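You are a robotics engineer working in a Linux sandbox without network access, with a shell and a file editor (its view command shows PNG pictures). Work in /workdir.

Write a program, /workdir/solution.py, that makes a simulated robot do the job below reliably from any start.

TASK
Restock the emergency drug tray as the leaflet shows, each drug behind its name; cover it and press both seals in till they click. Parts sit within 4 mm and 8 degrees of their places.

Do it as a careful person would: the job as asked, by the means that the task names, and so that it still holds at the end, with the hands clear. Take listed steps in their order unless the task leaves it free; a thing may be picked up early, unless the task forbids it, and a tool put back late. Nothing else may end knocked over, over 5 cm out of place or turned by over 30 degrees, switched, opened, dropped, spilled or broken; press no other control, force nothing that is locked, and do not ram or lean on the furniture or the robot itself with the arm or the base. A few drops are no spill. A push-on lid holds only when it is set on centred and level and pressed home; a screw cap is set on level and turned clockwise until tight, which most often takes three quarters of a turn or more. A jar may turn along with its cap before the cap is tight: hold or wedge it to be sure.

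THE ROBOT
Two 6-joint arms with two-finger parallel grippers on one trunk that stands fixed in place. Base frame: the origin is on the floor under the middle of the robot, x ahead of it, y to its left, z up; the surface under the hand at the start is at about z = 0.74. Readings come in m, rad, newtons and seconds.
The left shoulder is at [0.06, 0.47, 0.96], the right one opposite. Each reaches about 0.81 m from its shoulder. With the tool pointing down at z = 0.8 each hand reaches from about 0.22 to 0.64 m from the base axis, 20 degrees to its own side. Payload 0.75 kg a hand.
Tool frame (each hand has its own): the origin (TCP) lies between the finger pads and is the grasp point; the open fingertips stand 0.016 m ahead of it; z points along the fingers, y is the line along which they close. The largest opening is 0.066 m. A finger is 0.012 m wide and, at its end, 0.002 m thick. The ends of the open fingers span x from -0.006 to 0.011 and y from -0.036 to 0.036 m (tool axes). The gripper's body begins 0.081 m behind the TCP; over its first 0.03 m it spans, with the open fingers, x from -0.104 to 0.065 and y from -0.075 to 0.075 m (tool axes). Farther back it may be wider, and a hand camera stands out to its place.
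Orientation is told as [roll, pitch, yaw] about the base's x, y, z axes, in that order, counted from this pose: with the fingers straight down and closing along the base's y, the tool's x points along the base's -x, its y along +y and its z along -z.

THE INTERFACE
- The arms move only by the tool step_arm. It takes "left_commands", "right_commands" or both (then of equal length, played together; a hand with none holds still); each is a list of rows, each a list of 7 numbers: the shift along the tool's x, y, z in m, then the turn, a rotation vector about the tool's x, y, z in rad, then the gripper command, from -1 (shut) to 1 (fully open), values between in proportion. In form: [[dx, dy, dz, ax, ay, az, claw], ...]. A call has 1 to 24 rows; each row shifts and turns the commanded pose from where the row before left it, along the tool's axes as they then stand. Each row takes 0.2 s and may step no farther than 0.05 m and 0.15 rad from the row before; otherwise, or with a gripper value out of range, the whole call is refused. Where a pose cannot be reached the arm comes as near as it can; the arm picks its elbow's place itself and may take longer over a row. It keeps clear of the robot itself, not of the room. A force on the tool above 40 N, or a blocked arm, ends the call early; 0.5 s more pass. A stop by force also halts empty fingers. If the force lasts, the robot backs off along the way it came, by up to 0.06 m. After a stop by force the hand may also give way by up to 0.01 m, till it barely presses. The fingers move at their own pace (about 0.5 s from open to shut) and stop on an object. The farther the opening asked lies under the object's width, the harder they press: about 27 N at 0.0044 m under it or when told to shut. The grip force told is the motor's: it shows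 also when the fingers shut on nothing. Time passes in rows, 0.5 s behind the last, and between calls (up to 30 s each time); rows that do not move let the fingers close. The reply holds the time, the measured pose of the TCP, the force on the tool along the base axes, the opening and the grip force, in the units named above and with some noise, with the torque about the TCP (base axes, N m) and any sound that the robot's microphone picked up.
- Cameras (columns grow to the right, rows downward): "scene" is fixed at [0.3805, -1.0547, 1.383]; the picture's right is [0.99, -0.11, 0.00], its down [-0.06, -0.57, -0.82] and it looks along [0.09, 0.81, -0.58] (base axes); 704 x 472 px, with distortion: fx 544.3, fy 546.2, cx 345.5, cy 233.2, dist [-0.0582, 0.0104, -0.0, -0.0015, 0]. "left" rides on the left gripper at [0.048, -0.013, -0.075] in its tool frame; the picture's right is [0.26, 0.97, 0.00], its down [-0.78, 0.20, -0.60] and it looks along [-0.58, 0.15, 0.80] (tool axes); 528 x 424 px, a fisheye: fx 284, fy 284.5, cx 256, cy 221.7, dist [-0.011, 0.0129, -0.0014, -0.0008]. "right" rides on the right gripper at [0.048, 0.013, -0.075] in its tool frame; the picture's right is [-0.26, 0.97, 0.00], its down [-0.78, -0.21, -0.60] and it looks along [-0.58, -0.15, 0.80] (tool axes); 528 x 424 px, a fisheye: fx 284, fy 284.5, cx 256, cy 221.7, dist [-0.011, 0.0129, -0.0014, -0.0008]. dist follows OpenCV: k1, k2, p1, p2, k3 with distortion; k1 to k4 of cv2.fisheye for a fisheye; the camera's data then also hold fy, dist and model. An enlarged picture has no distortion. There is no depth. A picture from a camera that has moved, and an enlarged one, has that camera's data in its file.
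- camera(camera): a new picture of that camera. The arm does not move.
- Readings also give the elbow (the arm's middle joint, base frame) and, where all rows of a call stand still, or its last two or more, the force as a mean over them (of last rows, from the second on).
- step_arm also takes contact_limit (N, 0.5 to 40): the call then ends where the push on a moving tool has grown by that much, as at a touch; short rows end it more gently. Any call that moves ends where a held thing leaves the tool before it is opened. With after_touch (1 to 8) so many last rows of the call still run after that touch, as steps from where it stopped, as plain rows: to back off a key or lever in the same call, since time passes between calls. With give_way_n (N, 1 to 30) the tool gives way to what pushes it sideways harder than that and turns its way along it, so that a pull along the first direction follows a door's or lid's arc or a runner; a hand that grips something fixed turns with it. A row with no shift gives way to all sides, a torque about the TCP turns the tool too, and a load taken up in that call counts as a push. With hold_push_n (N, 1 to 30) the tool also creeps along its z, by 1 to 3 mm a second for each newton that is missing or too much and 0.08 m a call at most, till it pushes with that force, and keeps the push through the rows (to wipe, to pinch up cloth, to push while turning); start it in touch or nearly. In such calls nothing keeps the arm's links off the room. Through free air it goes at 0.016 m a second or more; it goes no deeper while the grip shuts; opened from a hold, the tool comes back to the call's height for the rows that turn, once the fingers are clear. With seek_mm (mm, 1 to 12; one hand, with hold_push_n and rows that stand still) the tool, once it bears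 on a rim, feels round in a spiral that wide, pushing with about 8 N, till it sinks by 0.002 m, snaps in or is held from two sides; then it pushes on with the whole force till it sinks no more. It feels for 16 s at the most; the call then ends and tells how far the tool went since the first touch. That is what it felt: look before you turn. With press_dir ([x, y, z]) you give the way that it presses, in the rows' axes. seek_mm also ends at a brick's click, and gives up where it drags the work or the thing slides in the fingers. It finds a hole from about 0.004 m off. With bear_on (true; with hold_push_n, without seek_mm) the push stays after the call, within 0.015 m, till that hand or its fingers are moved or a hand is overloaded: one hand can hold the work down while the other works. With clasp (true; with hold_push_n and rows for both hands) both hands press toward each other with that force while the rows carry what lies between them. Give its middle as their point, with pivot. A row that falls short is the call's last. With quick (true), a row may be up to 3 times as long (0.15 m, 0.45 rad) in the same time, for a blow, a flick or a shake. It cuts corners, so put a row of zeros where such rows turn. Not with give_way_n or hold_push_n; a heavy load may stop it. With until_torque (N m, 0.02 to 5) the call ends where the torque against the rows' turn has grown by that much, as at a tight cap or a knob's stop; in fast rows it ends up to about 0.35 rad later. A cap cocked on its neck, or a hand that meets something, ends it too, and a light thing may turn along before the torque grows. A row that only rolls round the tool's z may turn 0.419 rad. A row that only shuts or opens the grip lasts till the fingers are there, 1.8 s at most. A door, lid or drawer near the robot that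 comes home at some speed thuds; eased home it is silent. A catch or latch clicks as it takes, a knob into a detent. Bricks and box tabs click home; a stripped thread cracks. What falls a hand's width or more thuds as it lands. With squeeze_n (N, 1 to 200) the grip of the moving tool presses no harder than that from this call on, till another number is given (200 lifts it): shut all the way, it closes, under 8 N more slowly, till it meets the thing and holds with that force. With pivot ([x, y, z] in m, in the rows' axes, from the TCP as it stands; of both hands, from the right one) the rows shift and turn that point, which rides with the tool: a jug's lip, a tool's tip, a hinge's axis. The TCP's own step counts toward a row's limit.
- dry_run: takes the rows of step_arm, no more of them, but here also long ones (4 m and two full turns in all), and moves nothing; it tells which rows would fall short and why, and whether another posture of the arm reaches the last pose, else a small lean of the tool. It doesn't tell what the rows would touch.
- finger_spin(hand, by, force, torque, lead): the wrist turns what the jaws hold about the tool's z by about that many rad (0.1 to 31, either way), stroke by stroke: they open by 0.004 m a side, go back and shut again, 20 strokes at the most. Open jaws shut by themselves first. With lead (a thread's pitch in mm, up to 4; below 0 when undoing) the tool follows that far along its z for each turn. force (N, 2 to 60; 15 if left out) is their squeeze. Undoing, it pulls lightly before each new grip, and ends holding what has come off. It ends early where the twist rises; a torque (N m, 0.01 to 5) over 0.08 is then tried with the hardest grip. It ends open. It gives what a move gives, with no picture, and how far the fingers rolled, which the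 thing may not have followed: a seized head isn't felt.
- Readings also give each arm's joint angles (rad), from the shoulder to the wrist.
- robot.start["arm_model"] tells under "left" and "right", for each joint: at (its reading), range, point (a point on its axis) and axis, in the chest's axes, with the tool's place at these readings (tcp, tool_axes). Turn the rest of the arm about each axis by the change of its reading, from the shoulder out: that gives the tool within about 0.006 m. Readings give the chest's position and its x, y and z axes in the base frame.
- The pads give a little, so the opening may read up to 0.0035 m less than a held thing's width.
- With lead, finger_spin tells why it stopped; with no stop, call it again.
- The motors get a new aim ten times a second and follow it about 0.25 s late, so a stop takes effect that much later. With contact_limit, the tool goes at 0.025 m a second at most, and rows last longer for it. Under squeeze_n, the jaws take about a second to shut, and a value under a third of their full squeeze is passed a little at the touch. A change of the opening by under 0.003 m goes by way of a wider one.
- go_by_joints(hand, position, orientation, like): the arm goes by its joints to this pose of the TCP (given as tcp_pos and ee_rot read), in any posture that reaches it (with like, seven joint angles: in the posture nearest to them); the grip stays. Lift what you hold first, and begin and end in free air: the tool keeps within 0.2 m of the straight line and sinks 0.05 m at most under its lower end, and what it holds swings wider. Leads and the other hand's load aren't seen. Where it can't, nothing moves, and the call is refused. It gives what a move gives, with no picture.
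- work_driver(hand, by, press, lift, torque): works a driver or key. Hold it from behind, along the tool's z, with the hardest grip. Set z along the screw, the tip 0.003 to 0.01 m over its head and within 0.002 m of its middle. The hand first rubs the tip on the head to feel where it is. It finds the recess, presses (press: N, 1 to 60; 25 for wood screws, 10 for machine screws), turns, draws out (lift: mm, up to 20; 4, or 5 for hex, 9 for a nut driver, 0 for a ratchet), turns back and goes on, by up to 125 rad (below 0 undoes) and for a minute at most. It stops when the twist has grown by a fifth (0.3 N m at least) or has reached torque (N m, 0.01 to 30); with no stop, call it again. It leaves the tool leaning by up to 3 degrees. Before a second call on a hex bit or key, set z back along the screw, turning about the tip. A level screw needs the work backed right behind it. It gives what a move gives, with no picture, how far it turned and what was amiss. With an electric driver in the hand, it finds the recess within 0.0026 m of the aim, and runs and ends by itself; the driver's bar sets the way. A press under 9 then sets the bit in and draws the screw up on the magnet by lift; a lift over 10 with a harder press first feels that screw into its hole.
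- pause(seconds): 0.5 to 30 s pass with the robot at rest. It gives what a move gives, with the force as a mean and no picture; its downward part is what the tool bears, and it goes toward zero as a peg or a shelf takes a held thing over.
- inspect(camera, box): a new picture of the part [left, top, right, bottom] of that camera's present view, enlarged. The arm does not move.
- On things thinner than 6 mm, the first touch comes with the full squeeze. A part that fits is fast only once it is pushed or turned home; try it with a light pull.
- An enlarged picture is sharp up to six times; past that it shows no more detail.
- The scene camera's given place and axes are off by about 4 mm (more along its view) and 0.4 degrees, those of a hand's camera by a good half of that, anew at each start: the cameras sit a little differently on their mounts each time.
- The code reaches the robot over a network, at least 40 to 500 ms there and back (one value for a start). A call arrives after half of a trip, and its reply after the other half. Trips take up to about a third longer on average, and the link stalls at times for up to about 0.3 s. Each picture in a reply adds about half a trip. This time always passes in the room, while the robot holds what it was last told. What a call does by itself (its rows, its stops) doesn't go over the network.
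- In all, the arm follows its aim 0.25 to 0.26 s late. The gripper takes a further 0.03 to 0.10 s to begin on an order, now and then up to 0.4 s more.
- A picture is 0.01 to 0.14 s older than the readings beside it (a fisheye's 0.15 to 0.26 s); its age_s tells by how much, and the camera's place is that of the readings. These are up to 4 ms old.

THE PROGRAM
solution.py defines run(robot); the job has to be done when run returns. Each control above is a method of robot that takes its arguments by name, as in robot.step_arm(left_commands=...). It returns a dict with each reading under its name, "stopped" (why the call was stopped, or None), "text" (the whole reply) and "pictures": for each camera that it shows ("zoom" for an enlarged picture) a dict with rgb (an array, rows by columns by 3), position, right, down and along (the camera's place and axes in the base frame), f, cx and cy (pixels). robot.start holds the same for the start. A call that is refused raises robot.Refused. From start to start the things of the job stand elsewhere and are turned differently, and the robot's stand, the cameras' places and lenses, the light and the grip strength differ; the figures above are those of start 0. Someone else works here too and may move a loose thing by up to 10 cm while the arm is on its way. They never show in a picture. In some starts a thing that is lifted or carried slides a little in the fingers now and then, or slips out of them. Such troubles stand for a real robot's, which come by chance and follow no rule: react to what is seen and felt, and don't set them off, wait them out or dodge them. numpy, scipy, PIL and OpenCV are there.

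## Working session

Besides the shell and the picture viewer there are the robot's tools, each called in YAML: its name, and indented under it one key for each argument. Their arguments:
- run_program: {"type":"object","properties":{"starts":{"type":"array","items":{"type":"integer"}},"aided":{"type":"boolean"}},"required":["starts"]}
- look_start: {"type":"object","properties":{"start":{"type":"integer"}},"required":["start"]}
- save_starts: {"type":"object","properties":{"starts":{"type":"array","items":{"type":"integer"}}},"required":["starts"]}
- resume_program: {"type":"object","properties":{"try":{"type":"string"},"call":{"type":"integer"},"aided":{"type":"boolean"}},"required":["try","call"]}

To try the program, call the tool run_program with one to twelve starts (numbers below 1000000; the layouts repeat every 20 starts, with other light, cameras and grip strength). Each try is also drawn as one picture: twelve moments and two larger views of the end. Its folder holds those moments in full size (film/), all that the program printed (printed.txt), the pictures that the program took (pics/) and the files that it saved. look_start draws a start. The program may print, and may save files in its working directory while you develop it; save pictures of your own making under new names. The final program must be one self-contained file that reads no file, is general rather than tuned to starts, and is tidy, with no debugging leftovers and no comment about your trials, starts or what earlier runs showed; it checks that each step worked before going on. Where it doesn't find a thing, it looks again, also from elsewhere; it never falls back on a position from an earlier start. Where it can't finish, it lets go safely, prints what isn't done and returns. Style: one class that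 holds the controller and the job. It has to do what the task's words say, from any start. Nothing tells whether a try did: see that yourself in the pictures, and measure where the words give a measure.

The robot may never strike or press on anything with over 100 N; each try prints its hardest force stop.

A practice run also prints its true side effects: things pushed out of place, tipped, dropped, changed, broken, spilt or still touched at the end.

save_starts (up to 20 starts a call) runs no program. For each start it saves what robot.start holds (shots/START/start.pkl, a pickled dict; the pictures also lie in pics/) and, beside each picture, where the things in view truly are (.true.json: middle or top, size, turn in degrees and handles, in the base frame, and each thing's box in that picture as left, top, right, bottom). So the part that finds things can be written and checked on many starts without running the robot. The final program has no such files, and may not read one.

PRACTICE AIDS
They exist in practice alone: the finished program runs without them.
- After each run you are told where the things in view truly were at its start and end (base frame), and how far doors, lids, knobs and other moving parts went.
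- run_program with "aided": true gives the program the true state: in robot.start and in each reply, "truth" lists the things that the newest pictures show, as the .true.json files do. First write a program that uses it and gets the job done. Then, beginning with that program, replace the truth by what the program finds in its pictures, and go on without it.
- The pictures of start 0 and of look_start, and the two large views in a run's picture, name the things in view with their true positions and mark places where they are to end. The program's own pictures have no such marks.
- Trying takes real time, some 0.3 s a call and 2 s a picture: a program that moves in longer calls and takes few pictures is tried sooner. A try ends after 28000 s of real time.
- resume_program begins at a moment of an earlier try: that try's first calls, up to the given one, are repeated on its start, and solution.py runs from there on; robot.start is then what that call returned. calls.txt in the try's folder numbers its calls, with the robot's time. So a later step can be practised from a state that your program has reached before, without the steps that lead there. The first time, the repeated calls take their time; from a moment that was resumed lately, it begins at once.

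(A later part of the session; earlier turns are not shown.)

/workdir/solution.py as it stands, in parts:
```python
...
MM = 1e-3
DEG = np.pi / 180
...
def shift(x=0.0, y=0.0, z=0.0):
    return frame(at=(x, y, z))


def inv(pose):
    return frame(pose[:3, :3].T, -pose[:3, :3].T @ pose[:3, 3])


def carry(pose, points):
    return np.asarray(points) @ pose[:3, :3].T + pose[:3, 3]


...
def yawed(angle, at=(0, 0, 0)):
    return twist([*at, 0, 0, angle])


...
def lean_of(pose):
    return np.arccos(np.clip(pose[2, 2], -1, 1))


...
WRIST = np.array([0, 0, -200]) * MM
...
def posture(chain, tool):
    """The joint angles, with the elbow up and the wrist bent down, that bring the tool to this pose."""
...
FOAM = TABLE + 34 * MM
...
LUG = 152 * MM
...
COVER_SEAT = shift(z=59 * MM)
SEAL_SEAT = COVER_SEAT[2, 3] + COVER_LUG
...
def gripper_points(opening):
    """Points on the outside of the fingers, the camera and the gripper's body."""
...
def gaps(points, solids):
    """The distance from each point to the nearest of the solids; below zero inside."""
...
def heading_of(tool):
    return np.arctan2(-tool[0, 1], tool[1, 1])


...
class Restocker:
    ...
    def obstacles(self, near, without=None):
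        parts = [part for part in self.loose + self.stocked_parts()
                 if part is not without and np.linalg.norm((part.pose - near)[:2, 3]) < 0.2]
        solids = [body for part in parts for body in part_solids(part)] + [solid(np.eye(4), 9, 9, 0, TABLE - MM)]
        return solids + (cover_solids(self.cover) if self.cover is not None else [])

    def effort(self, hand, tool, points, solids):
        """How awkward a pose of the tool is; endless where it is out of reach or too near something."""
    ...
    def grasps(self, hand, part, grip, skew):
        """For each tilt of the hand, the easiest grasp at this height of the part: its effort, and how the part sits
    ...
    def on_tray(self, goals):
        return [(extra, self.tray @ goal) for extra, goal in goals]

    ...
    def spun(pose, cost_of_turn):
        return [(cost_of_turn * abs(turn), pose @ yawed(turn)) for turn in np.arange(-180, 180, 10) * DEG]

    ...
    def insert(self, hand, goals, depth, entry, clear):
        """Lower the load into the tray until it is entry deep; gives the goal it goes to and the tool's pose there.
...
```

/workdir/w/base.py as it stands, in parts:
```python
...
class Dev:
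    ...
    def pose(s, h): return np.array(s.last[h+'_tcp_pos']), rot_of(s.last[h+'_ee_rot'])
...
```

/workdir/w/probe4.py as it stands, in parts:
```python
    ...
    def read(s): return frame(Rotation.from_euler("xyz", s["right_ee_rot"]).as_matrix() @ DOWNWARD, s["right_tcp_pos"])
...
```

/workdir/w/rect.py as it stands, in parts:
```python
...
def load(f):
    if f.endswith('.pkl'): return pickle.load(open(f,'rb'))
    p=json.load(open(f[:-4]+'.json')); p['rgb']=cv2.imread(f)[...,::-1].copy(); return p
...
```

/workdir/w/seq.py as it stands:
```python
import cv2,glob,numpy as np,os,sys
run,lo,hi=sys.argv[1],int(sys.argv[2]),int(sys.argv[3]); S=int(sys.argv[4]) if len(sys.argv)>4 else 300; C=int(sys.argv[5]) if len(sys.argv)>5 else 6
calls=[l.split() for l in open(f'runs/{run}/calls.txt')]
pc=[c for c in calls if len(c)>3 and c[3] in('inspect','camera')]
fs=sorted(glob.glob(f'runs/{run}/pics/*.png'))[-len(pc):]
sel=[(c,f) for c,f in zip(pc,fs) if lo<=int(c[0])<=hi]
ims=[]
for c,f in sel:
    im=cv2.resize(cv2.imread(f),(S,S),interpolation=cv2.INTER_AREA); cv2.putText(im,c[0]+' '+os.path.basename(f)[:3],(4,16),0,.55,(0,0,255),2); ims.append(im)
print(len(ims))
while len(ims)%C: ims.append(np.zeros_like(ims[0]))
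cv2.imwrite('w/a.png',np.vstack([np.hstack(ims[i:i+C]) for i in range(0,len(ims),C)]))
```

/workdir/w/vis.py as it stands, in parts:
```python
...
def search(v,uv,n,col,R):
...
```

View /workdir/w/a.png

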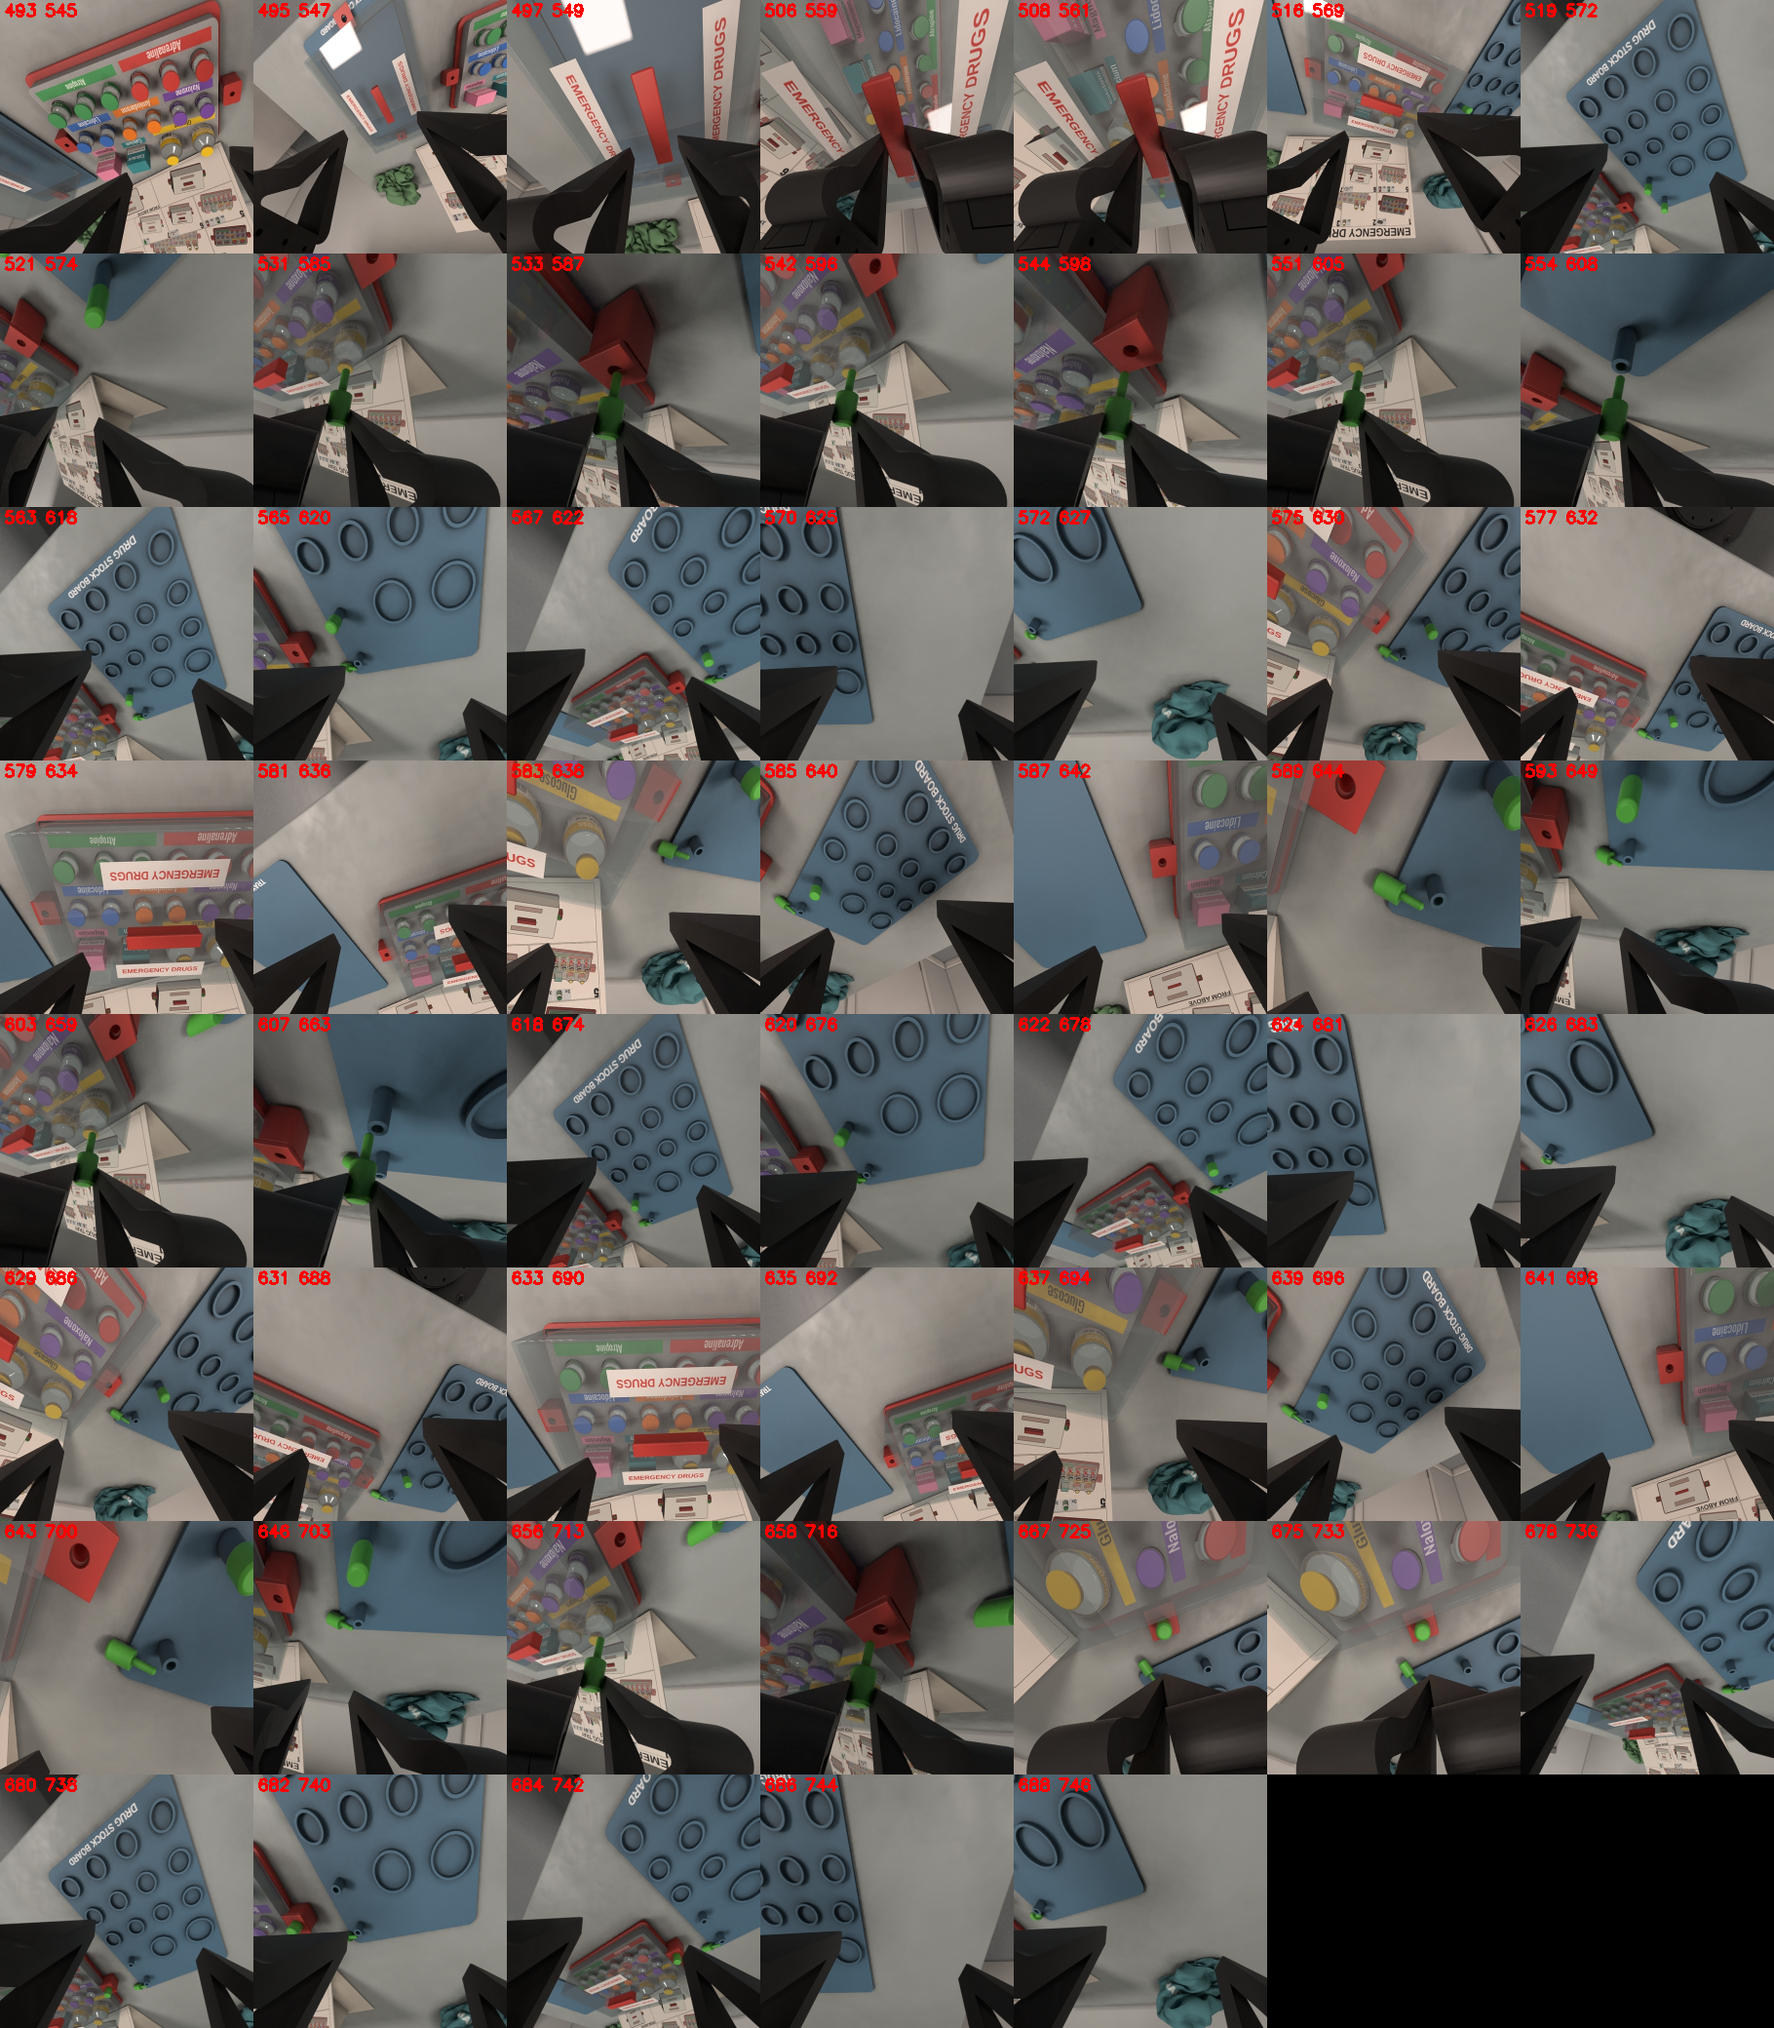

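```bash
cd /workdir && cat w/dev.py | head -120; cat w/full.py; ls shots | head -30; sed -n 510,562p runs/050_start120/calls.txt | awk '{printf "%s:%s:%s ", $1,$2,substr($4,1,4)}'
```

```text
import pickle, time, functools, traceback, sys
DEV0 = sys._getframe().f_lineno
np.set_printoptions(linewidth=220, suppress=True, precision=2)
_fit = fit
FITS = []
def fit(view, outline_of, start, spread, reaches=(8, 4, 3), about=None, screens=()):
    f = _fit(view, outline_of, start, spread, reaches, about, screens); FITS.append(f); return f
def mm(p): return (np.asarray(p)*1e3).round(1)
def tw(a, b): e = untwist(inv(a) @ b); return f"{mm(e[:3])} {(e[3:]/DEG).round(1)}"
class Dev(Restocker):
    n = 0; calls = 0; truth = None; log = []; T0 = time.time()
    out = open('out.txt', 'w')
    def say(self, *a): print(f"[{self.calls:3d} t{self.state['t']:.0f} v{self.n}]", *a, flush=True, file=self.out)
    def view_of(self, hand, picture):
        v = super().view_of(hand, picture); self.n += 1; self.calls += picture is not hand.lens
        p = dict(picture); p['rgb'] = cv2.imencode('.png', np.asarray(p['rgb']))[1]
        pickle.dump(dict(picture=p, pose=v.pose, gain=hand.gain, side=hand.side, tool=v.tool, angles=v.angles, state={k: x for k, x in self.state.items() if k not in ('pictures', 'truth')}, model=hand.model, mount=hand.mount, hold=hand.hold if hand.load else None, load=hand.load and hand.load.name,
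                         opening=self.state[hand.side + '_opening'], truth=Dev.truth, tray=self.tray, cover=self.cover, stocked=dict(self.stocked), loose=[(q.name, q.pose) for q in self.loose]), open(f'v{self.n:03d}.pkl', 'wb'))
        return v
    def take(self, reply):
        r = super().take(reply); self.calls += reply is not self.robot.start
        self.log.append(dict({k: v for k, v in reply.items() if k not in ('pictures', 'truth')}, call=self.calls,
            **{s: dict(q=h.angles.copy(), cmd=h.command.copy(), tool=self.tool(h), lag=h.lag.copy(), lead=h.lead.copy()) for s, h in self.hands.items()}))
        self.log[-1]['snap'] = self.snap()
        extra = [l for l in reply.get('text', '').split('\n') if l and not l.startswith(('t:', 'left_', 'right_', 'chest', 'left joints allow', 'right joints allow'))]
        if reply.get('stopped') or extra: self.say('NOTE', reply.get('stopped'), extra)
        return r
    def snap(self):
        def hand(h):
            o = {k: v for k, v in vars(h).items() if k not in ('chain', 'lens', 'load')}
            o['load'] = h.load and {k: v for k, v in vars(h.load).items() if k != 'outline_of'}
            return o
        return pickle.dumps(dict({k: v for k, v in vars(self).items() if k not in ('robot', 'state', 'hands', 'left', 'right', 'relay')}, hands={s: hand(h) for s, h in self.hands.items()}))
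    def succeeds(self, step, *a):
        try: step(*a); return True
        except (RuntimeError, ValueError, self.robot.Refused) as trouble: self.report(trouble); return False
    def report(self, trouble):
        print('Trouble:', trouble)
        self.say('TROUBLE', trouble, '|', ' '.join(f.name for f in traceback.extract_tb(trouble.__traceback__) if f.lineno < DEV0)); self.scene(f'tr{self.calls}', [.47, -.15, .76], 150)
        pickle.dump(self.log, open('log.pkl', 'wb'))
    def sits(self, view, name, pose, screens):
        r = super().sits(view, name, pose, screens); f = FITS[-1]; self.sit.append((f'{name[:2]}{f.count}/{f.share:.2f}/{np.linalg.norm(carry(f.pose, SHAPES[name].height*UP)-carry(pose, SHAPES[name].height*UP))*1e3:.1f}' + '!' * (not r)) if f.count else '-'); return r
    def check_tray(self):
        self.sit = []; super().check_tray(); self.say('check', len(self.stocked), 'views', len(self.sit)//16); self.say('  sits', *self.sit)
    def check_seal(self, hand, end):
        try: r = super().check_seal(hand, end)
        finally: self.say('seal', end, hand.side, FITS[-1].count, round(FITS[-1].share, 2), mm(carry(inv(self.tray), FITS[-1].pose[:3, 3])))
        return r
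    def swing(self, hand, goal):
        q = hand.angles; super().swing(hand, goal); self.say('swing', hand.side, q, hand.angles)
    def cover_sits(self):
        r = super().cover_sits(); self.say('cover sits', r, mm(carry(inv(self.tray), FITS[-1].pose[:3, 3]))); return r
    def done(self):
        pickle.dump(self.log, open('log.pkl', 'wb')); self.say('real', round(time.time()-self.T0), 'cpu', round(time.process_time()))
    def solve_models(self, sights):
        r = super().solve_models(sights); self.say('sight', sights[-1].hand.side, FITS[-1].count, round(FITS[-1].share, 2), 'res', round(r, 1)); return r
    def calibrate(self):
        super().calibrate()
        for h in self.hands.values(): self.say(h.side, h.model[:6]/DEG, mm(h.model[6:9]), h.model[9:12]/DEG, mm(h.model[12:15]), h.model[15:]/DEG, 'seat', tw(np.eye(4), h.given_mount @ inv(h.mount)))
        self.say('tray', mm(self.tray[:3, 3]), round(yaw_of(self.tray)/DEG, 1))
    def survey(self):
        super().survey(); self.say('survey', ' '.join(f"{p.name[:4]}{(p.pose[:3,3]*1e3).round().astype(int).tolist()}" for p in self.loose))
        for p in self.loose:
            if p.astray: self.say('ASTRAY', p.name, mm(middle_of(p)), 'lean', round(lean_of(p.pose)/DEG), 'head', round(np.arctan2(p.pose[1, 2], p.pose[0, 2])/DEG), 'worth', round(p.worth))
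        if any(map(self.missing, SHAPES)): self.say('MISSING', list(filter(self.missing, SHAPES)))
    def look_again(self, hand, part):
        b = part.pose; r = super().look_again(hand, part)
        if r is not part: self.say('  ASTRAY look', r.name, r.astray, mm(middle_of(r)), 'lean', round(lean_of(r.pose)/DEG), 'head', round(np.arctan2(r.pose[1, 2], r.pose[0, 2])/DEG), 'worth', round(getattr(r, 'worth', 0)), tw(b, r.pose))
        return r
    def set_down(self, hand, goals):
        a = hand.load.astray; super().set_down(hand, goals)
        if a: t = self.tool(hand); self.say('  ASTRAY set down', mm(self.loose[-1].pose[:3, 3]), 'lean', round(lean_of(self.loose[-1].pose)/DEG), 'tilt', round(np.sign(-t[2, 0])*np.arccos(-t[2, 2]), 2), 'head', round(heading_of(t), 2))
    def home_in(self, hand, goal, point, *a):
        c = len(self.log)
        try: super().home_in(hand, goal, point, *a)
        finally: self.say('  home', *[mm(carry(l[hand.side]['tool'], point) - carry(goal, point)) for l in self.log[c:]])
    def glide(self, hand, goal, *a, **k):
        r = super().glide(hand, goal, *a, **k); p = carry(hand.hold, hand.load.foot*UP) if hand.load else PAD
        self.say('  glide', mm(carry(self.tool(hand), p) - carry(goal, p)), 'F', self.state[hand.side+'_contact_force']); return r
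    def match_load(self, hand, view):
        h = hand.hold; n = len(FITS)
        try: super().match_load(hand, view)
        finally: f = max(FITS[n:], key=lambda f: f.count); self.say('  load', len(FITS)-n, f.count, round(f.share, 2), tw(h, hand.hold))
    def match_tray(self, view, start, spread, reaches):
        r = super().match_tray(view, start, spread, reaches); f = FITS[-1]
        if spread is not LOOSELY: self.say('  tray', f.count, round(f.share, 2), tw(start, f.pose))
        return r
    def seize(self, hand, load, pose, width):
        t = self.tool(hand); super().seize(hand, load, pose, width)
        self.say('seize' + ' ASTRAY' * bool(load.astray), hand.side, load.name, mm(pose[:3, 3]), 'tilt', round(np.sign(-t[2, 0])*np.arccos(-t[2, 2]), 2), 'head', round(heading_of(t), 2), 'gap', mm(self.gap(hand)), 'moved', mm((self.tool(hand)-t)[:3, 3]))
    def insert(self, hand, goal, *a):
        r = super().insert(hand, goal, *a); self.say('inserted', hand.load.name, 'head', round(heading_of(self.tool(hand)), 2)); return r
    def bear_down(self, hand, force):
        t = self.tool(hand); r = super().bear_down(hand, force); self.say('  bear', force, 'moved', mm((self.tool(hand)-t)[:3, 3]), 'at', mm(carry(inv(self.tray) @ self.tool(hand), [.006, 0, TIP])), 'F', self.state[hand.side+'_contact_force']); return r
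    def match_cover(self, view, starts, spread):
        r = super().match_cover(view, starts, spread); f = FITS[-1]; self.say('  cover', f.count, round(f.share, 2), mm(f.pose[:3, 3]), (Rotation.from_matrix(f.pose[:3,:3]).as_euler('xyz')/DEG).round(1)); return r
    def scene(self, name, X, half):
        v = make_view(self.robot.start['pictures']['scene'], 1, self.given_pose(self.robot.start['pictures']['scene'])); p = project(v, np.array(X))
        r = self.robot.inspect(camera='scene', box=[int(x) for x in (*(p-half), *(p+half))])['pictures']['zoom']; self.calls += 1; pickle.dump(r, open(name+'.pkl', 'wb'))
def begin(robot):
    real = robot
    class Spy:
        start = real.start
        def __getattr__(s, k):
            f = getattr(real, k)
            if k not in ('camera', 'inspect'): return f
            def g(**a):
                r = f(**a); Dev.truth = r.get('truth'); return r
            return g
    robot = Spy()
    if 'BLOB' not in globals():
        st = dict(robot.start); st.pop('truth', None); pickle.dump(st, open('start.pkl', 'wb'))
        return Dev(robot)
    import base64, zlib
    S = pickle.loads(zlib.decompress(base64.b64decode(BLOB))); now = robot.start
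    class Rb:
        start = S['start']
        def __getattr__(s, k): return getattr(robot, k)
def run(robot):
    d = begin(robot)
    try: d.run()
    except Exception: traceback.print_exc(file=d.out)
    finally: d.done()
0
1
10
11
12
13
14
15
16
17
18
19
2
3
4
5
6
7
8
9
510:814.4:step 511:815.6:step 512:816.9:step 513:817.9:step 514:819.5:step 515:822.1:step 516:822.2:insp 517:824.6:step 518:826.8:step 519:826.9:insp 520:829.8:step 521:829.9:insp 522:831.8:step 523:833.6:step 524:835.4:step 525:836.6:step 526:838.8:step 527:840.6:step 528:841.9:step 529:843.9:step 530:845.5:step 531:845.6:insp 532:848.8:step 533:848.9:insp 534:850.9:step 535:852.8:step 536:854.6:step 537:856.6:step 538:858.4:step 539:859.6:step 540:861.6:step 541:862.8:step 542:863.0:insp 543:865.8:step 544:865.9:insp 545:867.8:step 546:869.6:step 547:871.4:step 548:872.7:step 549:874.7:step 550:875.9:step 551:876.0:insp 552:877.7:step 553:880.0:step 554:880.1:insp 555:882.0:step 556:883.8:step 557:885.4:step 558:886.9:step 559:888.7:step 560:889.7:step 561:890.7:step 562:893.1:step 
```

save_starts:
  starts: [120,100,117]

```text
shots/120: start.pkl, pics/000_scene.true.json, pics/000_right.true.json, pics/000_left.true.json
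shots/100: start.pkl, pics/000_scene.true.json, pics/000_right.true.json, pics/000_left.true.json
shots/117: start.pkl, pics/000_scene.true.json, pics/000_right.true.json, pics/000_left.true.json
```

```bash
cd /workdir && sed -n 120,160p w/dev.py; ls w/*.sh w/*.py | tr '\n' ' '; echo; python3 - <<'E'
import glob,re
for f in sorted(glob.glob('runs/0[12][0-9]_start*/out.txt')):
    if not re.search(r'runs/(019|027|02[5689])',f): continue
    L=open(f).read().split('\n'); out=[]
    for i,l in enumerate(L):
        if 'seize' in l and ' seal ' in l:
            m=re.search(r'seize (\w+) seal \[\s*(\S+).*tilt (\S+)',l)
            n=0; head=''
            for k in L[i+1:]:
                if 'home' in k: n+=1
                if 'inserted' in k: head=k.split()[-1]; break
                if 'TROUBLE' in k: head='T'; break
            if m: out.append(f"{m.group(1)[0]} x{m.group(2)[:3]} t{m.group(3)} h{head} n{n}")
    if out: print(f[5:16],int(f.split('start')[1].split('/')[0])%20,' | '.join(out))
E
```

```text
        def __getattr__(s, k): return getattr(robot, k)
    pickle.dump(S['start'], open('start.pkl', 'wb'))
    d = Dev(Rb()); snap = pickle.loads(S['snap'])
    for s, h in snap.pop('hands').items():
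        vars(d.hands[s]).update(h)
        if h['load']: d.hands[s].load = Record(**h['load'], outline_of=cover_outline if h['load']['name'] == 'cover' else outline_for(h['load']['name'], True))
    vars(d).update(snap); d.calls -= 1; d.take(dict(now)); return d
w/a7.py w/a8.py w/a9.py w/an1.py w/an2.py w/an3.py w/an4.py w/an5.py w/an6.py w/as.sh w/b2.py w/base.py w/bias.py w/body.py w/c1.py w/c2.py w/c3.py w/c4.py w/c5.py w/c6.py w/c7.py w/c8.py w/c9.py w/cont.py w/ctl_v2.py w/dev.py w/drop.py w/drop2.py w/e1.py w/e30.py w/e31.py w/e32.py w/e33.py w/ed.py w/exp.py w/exp2.py w/exp3.py w/exp4.py w/exp5.py w/exp6.py w/final_031.py w/final_032.py w/final_039.py w/final_050.py w/full.py w/gl.py w/ins.py w/keep_019.py w/kin.py w/lagfit.py w/lg.py w/lib.py w/ly.py w/ly2.py w/ly3.py w/m1.py w/m2.py w/m3.py w/m4.py w/m5.py w/m6.py w/m7.py w/m8.py w/m9.py w/mont.py w/off.py w/old_ctl.py w/plan.py w/probe.py w/probe2.py w/probe3.py w/probe4.py w/rect.py w/res.py w/sd.py w/seq.py w/squeeze.py w/squeeze2.py w/squeeze3.py w/squeeze4.py w/squeeze5.py w/sum.sh w/t1.py w/t10.py w/t11.py w/t12.py w/t13.py w/t14.py w/t15.py w/t2.py w/t3.py w/t30.py w/t31.py w/t33.py w/t34.py w/t4.py w/t5.py w/t6.py w/t7.py w/t8.py w/t9.py w/tmp.py w/tr.py w/vis.py 
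019_start47 7 l x510 t0.6 h-1.0 n1 | r x578 t0.83 h1.61 n1
019_start48 8 r x500 t0.3 h-1.62 n1 | r x568 t0.52 h1.52 n1
019_start49 9 l x495 t0.59 h-1.09 n1 | r x562 t0.6 h1.53 n1
019_start50 10 r x504 t0.3 h-1.2 n1 | r x574 t0.6 h1.6 n1
019_start51 11 l x491 t0.68 h-1.04 n1 | r x559 t0.68 h1.58 n1
019_start52 12 l x501 t0.67 h-1.05 n1 | r x570 t0.67 h1.57 n1
019_start53 13 r x503 t0.37 h-1.35 n1 | r x575 t0.6 h1.62 n1
019_start54 14 r x503 t0.67 h-0.88 n1 | r x573 t0.6 h1.57 n1
019_start55 15 l x496 t0.59 h-1.21 n2 | r x564 t0.67 h1.58 n1
019_start56 16 l x500 t0.59 h-1.17 n1 | r x569 t0.74 h1.63 n1
019_start57 17 l x499 t0.75 h-1.13 n1 | r x568 t0.67 h1.48 n1
019_start60 0 l x562 t0.9 h-1.19 n1 | r x490 t0.37 h1.43 n1
027_start58 18 l x504 t0.68 h-1.06 n1 | r x572 t0.74 h1.56 n1
027_start59 19 r x497 t0.31 h-1.56 n3 | r x566 t0.52 h1.58 n1
027_start61 1 r x497 t0.37 h-1.33 n1 | r x565 t0.52 h1.46 n1
027_start62 2 l x504 t0.75 hT n0 | l x504 t0.75 h-1.04 n1 | r x572 t0.53 h1.56 n1
027_start63 3 l x499 t0.67 h-1.1 n3 | r x567 t0.53 h1.52 n1
027_start64 4 l x494 t0.6 h-1.19 n1 | r x561 t0.53 h1.59 n1
027_start65 5 r x498 t0.38 h-1.34 n1 | r x569 t0.53 h1.81 n1
027_start66 6 l x503 t0.67 h-1.05 n1 | r x569 t0.52 h1.56 n1
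027_start67 7 l x509 t0.59 h-1.0 n1 | r x578 t0.82 h1.6 n1
027_start68 8 r x501 t0.37 h-1.44 n3 | r x570 t0.6 h1.52 n1
027_start69 9 l x499 t0.6 h-1.09 n1 | r x567 t0.52 h1.53 n1
028_start0/ 0 l x495 t0.82 h-1.02 n3 | r x562 t0.52 hT n0
028_start1/ 1 r x497 t0.37 h-1.33 n1 | r x567 t0.52 h1.47 n1
028_start29 9 l x502 t0.59 h-1.09 n1 | r x570 t0.53 hT n0
028_start3/ 3 l x504 t0.67 h-1.11 n3 | r x574 t0.51 h1.51 n1
028_start32 12 l x496 t0.67 h-1.06 n1 | r x564 t0.53 hT n0
028_start6/ 6 l x503 t0.67 hT n0 | l x570 t0.74 h-1.22 n1
028_start7/ 7 l x509 t0.59 h-1.18 n1 | r x578 t0.82 h1.62 n3
```

```bash
cd /workdir && cat w/off.py; cat > w/t35.py <<'E'
import sys,pickle; sys.path.insert(0,'.')
from solution import *
np.set_printoptions(linewidth=200,suppress=True,precision=2)
class Rb: start=pickle.load(open('shots/120/start.pkl','rb'))
d=Restocker(Rb()); d.tray=yawed(-98*DEG,[.503,-.254,FOAM]); d.covered=True; d.cover=d.tray@COVER_SEAT; d.ceiling=FOAM+105*MM
goals=d.on_tray(d.spun(shift(-LUG,0,SEAL_SEAT+8*MM),0)); print(goals[0][1][:3,3])
for x in (.5,.568):
  part=Record(name='seal',pose=yawed(0,[x,-.023,.7712]),astray=False); d.loose=[part]
  for h in (d.left,d.right):
    for cost,first,hold in sorted(d.grasps(h,part,14*MM,0),key=lambda g:-g[2][2,2]*-1):
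        if not np.isfinite(cost): continue
        pts,sol=gripper_points(15.7*MM+7*MM),d.obstacles(goals[0][1],part)
        ok=[]
        for _,g in goals:
            t=g@inv(hold); e=d.effort(h,t,pts,sol)
            if np.isfinite(e): ok.append(f"h{heading_of(t)/DEG:.0f}:e{e:.2f},r{np.linalg.norm(carry(t,WRIST)-h.chain.points[1])*1e3:.0f},b{posture(h.chain,t)[4]:.2f},m{gaps(carry(t,pts),sol).min()*1e3:.1f}")
        t=part.pose@inv(hold)
        print(x,h.side,f"tilt {np.pi-lean_of(t):.2f} pick {cost:.2f}",*ok)
E
python3 w/t35.py
```

```text
exec(open('w/lib.py').read()); exec(open('src/40_ctl.py').read())
def mm(p): return (np.asarray(p)*1e3).round().astype(int).tolist()
class Rb: pass
def ctl(run,views):
    r=Rb(); r.start=pickle.load(open(f'runs/{run}/start.pkl','rb')); d=Restocker(r)
    V=[lv(run,n) for n in views]
    for v in V: h=d.hands[v.side]; h.model=v.model_; h.mount=v.mount; v.hand=h
    d.tray=V[-1].tray; d.stocked=V[-1].stocked
    def free_spots():
        places=np.stack([*np.meshgrid(.34+np.arange(-.12,.121,.003),-.11+np.arange(-.12,.121,.003)),np.full((81,81),TABLE)],-1)
        d.relay=places,np.clip(-.062-places[...,1],0,1); return Restocker.free_spots(d)
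    d.free_spots=free_spots
    return d,V
def descr(d,h,p,goals):
    c,hold=d.best_hold(h,p,goals)
    if not np.isfinite(c): return 'none'
    t=p.pose@inv(hold); g=d.best_goal(h,hold,breadth(SHAPES[p.name],hold),goals,p)[1]@inv(hold)
    sg=lambda t:np.sign(-t[2,0])*(np.pi-lean_of(t))
    return f'{h.side} c{c:.2f} pick {sg(t):.2f}/{heading_of(t)/DEG:.0f} goal {sg(g):.2f}/{heading_of(g)/DEG:.0f}'
def plan(d,p):
    t0=time.time()
    spots=d.on_tray(d.spun(shift(-LUG,0,SEAL_SEAT+8*MM),0)) if p.name=='seal' else d.free_spots()
    c,h,_=d.best_pick([p],spots)
    if np.isfinite(c): return 'UP '+descr(d,h,p,spots)+f' t{time.time()-t0:.1f}'
    if not is_lying(p): return 'none'
    spots=d.lying_spots(p,spots); c,h,_=d.best_pick([p],spots)
    return 'LAY '+descr(d,h,p,spots)+f' ok{sum(np.isfinite(s[0]) for s in spots)} t{time.time()-t0:.1f}'
[ 0.52 -0.1   0.79]
0.5 left tilt 0.45 pick 0.24
0.5 left tilt 0.52 pick 0.13
0.5 left tilt 0.60 pick 0.20
0.5 left tilt 0.67 pick 0.36
0.5 left tilt 0.75 pick 0.49
0.5 left tilt 0.82 pick 0.65 h-58:e0.91,r585,b0.48,m5.0 h-48:e1.23,r584,b0.46,m4.0
0.5 left tilt 0.90 pick 0.81 h-68:e0.64,r583,b0.48,m6.5 h-58:e0.87,r575,b0.33,m5.1 h-48:e1.21,r574,b0.30,m4.1
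0.5 right tilt 0.30 pick 0.27
0.5 right tilt 0.38 pick 0.14
0.5 right tilt 0.45 pick 0.18
0.5 right tilt 0.52 pick 0.27
0.5 right tilt 0.60 pick 0.36
0.5 right tilt 0.67 pick 0.44
0.5 right tilt 0.75 pick 0.55
0.5 right tilt 0.82 pick 0.68
0.5 right tilt 0.90 pick 0.83
0.568 left tilt 0.68 pick 0.48
0.568 left tilt 0.75 pick 0.43
0.568 left tilt 0.82 pick 0.63 h-58:e0.91,r585,b0.48,m5.0 h-48:e1.23,r584,b0.46,m4.0
0.568 left tilt 0.90 pick 0.77 h-68:e0.64,r583,b0.48,m6.5 h-58:e0.87,r575,b0.33,m5.1 h-48:e1.21,r574,b0.30,m4.1
0.568 right tilt 0.52 pick 0.45
0.568 right tilt 0.60 pick 0.72
0.568 right tilt 0.67 pick 0.74
0.568 right tilt 0.75 pick 0.72
0.568 right tilt 0.82 pick 0.72
0.568 right tilt 0.90 pick 0.86
```

```bash
cd /workdir && cat runs/034_start100/printed.txt; python3 - <<'E'
import glob,re,collections
H=collections.defaultdict(collections.Counter)
for f in sorted(glob.glob('runs/0[12][0-9]_start*/out.txt')):
    if not re.search(r'runs/(019|027|02[5689])',f): continue
    n=0
    for l in open(f):
        if 'seize' in l: n=0
        if 'home' in l: n+=1
        if 'inserted' in l:
            k=l.split('inserted')[1].split()[0]; H[k if k in('seal','cover','glucose') else 'carton' if k in('calcium','magnesium') else 'vial'][n]+=1
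for k,v in H.items(): print(k,sorted(v.items()))
E
python3 w/seq.py 034_start100 455 560 300 6; cat runs/050_start120/pics/587_zoom.json
```

```text
Trouble: the seal does not go into its place
The tray is stocked, covered and sealed.
glucose [(1, 91)]
carton [(1, 82), (2, 2)]
vial [(1, 368), (2, 7)]
cover [(1, 29), (2, 1)]
seal [(1, 49), (2, 1), (3, 6)]
20
{"position": [0.4668, -0.0297, 0.8452], "right": [0.6816, 0.6818, -0.2654], "down": [0.2621, 0.111, 0.9586], "along": [0.6831, -0.723, -0.103], "f": 332.3, "cx": 192.5, "cy": 412.5, "age_s": 0.161}
```

View /workdir/w/a.png

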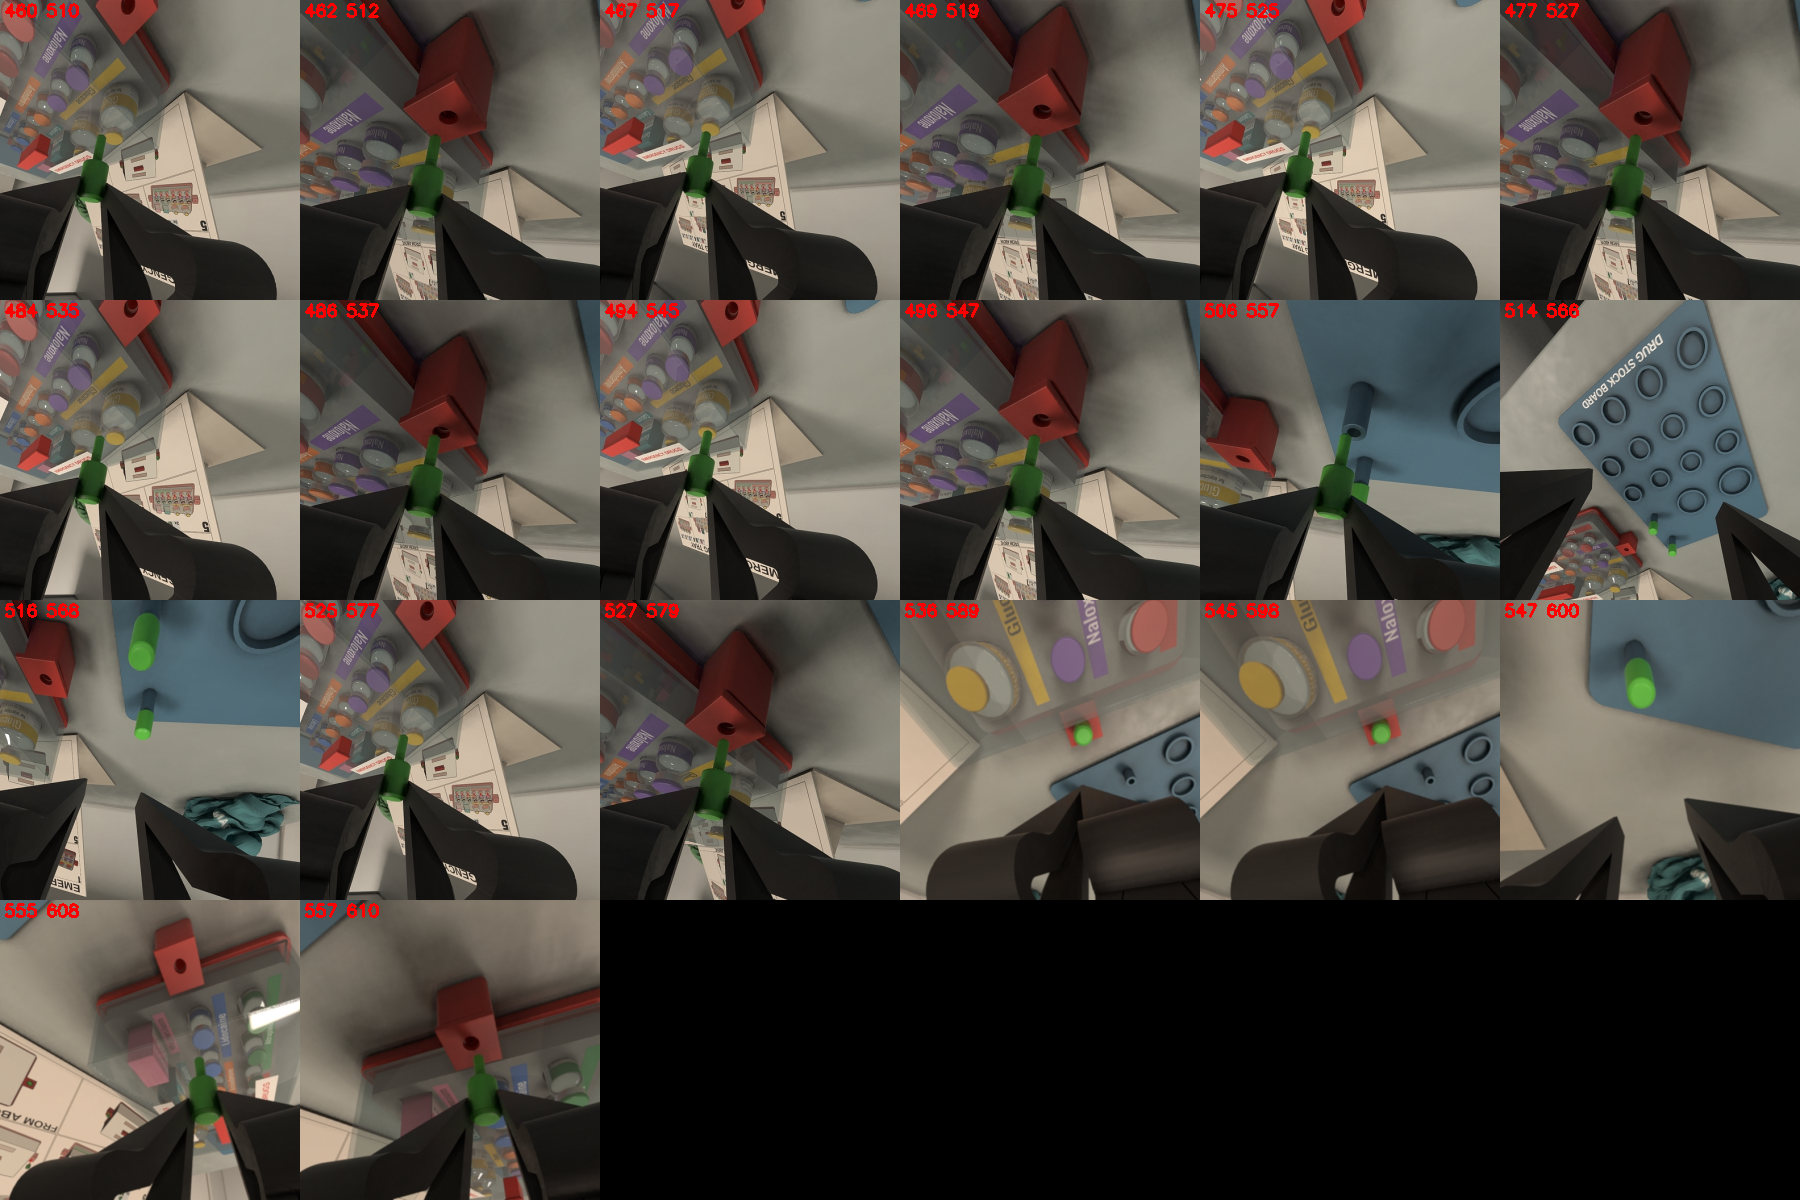

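```bash
cd /workdir; ls; cmp solution.py w/final_050.py && echo same; wc -l src/*.py; ls runs | tail -20
```

```text
__pycache__
final.sh
mk.sh
pics
runs
shots
solution.py
src
start0
w
same
    8 src/00_head.py
  128 src/10_geom.py
  313 src/20_vision.py
  234 src/30_parts.py
 1007 src/40_ctl.py
    4 src/90_run.py
 1694 total
042_start113
043_start113
044_start113
045_start113
046_start113
047_start113
048_start113
049_start113
050_start113
050_start114
050_start115
050_start116
050_start117
050_start118
050_start119
050_start120
050_start121
050_start122
050_start123
050_start124
```

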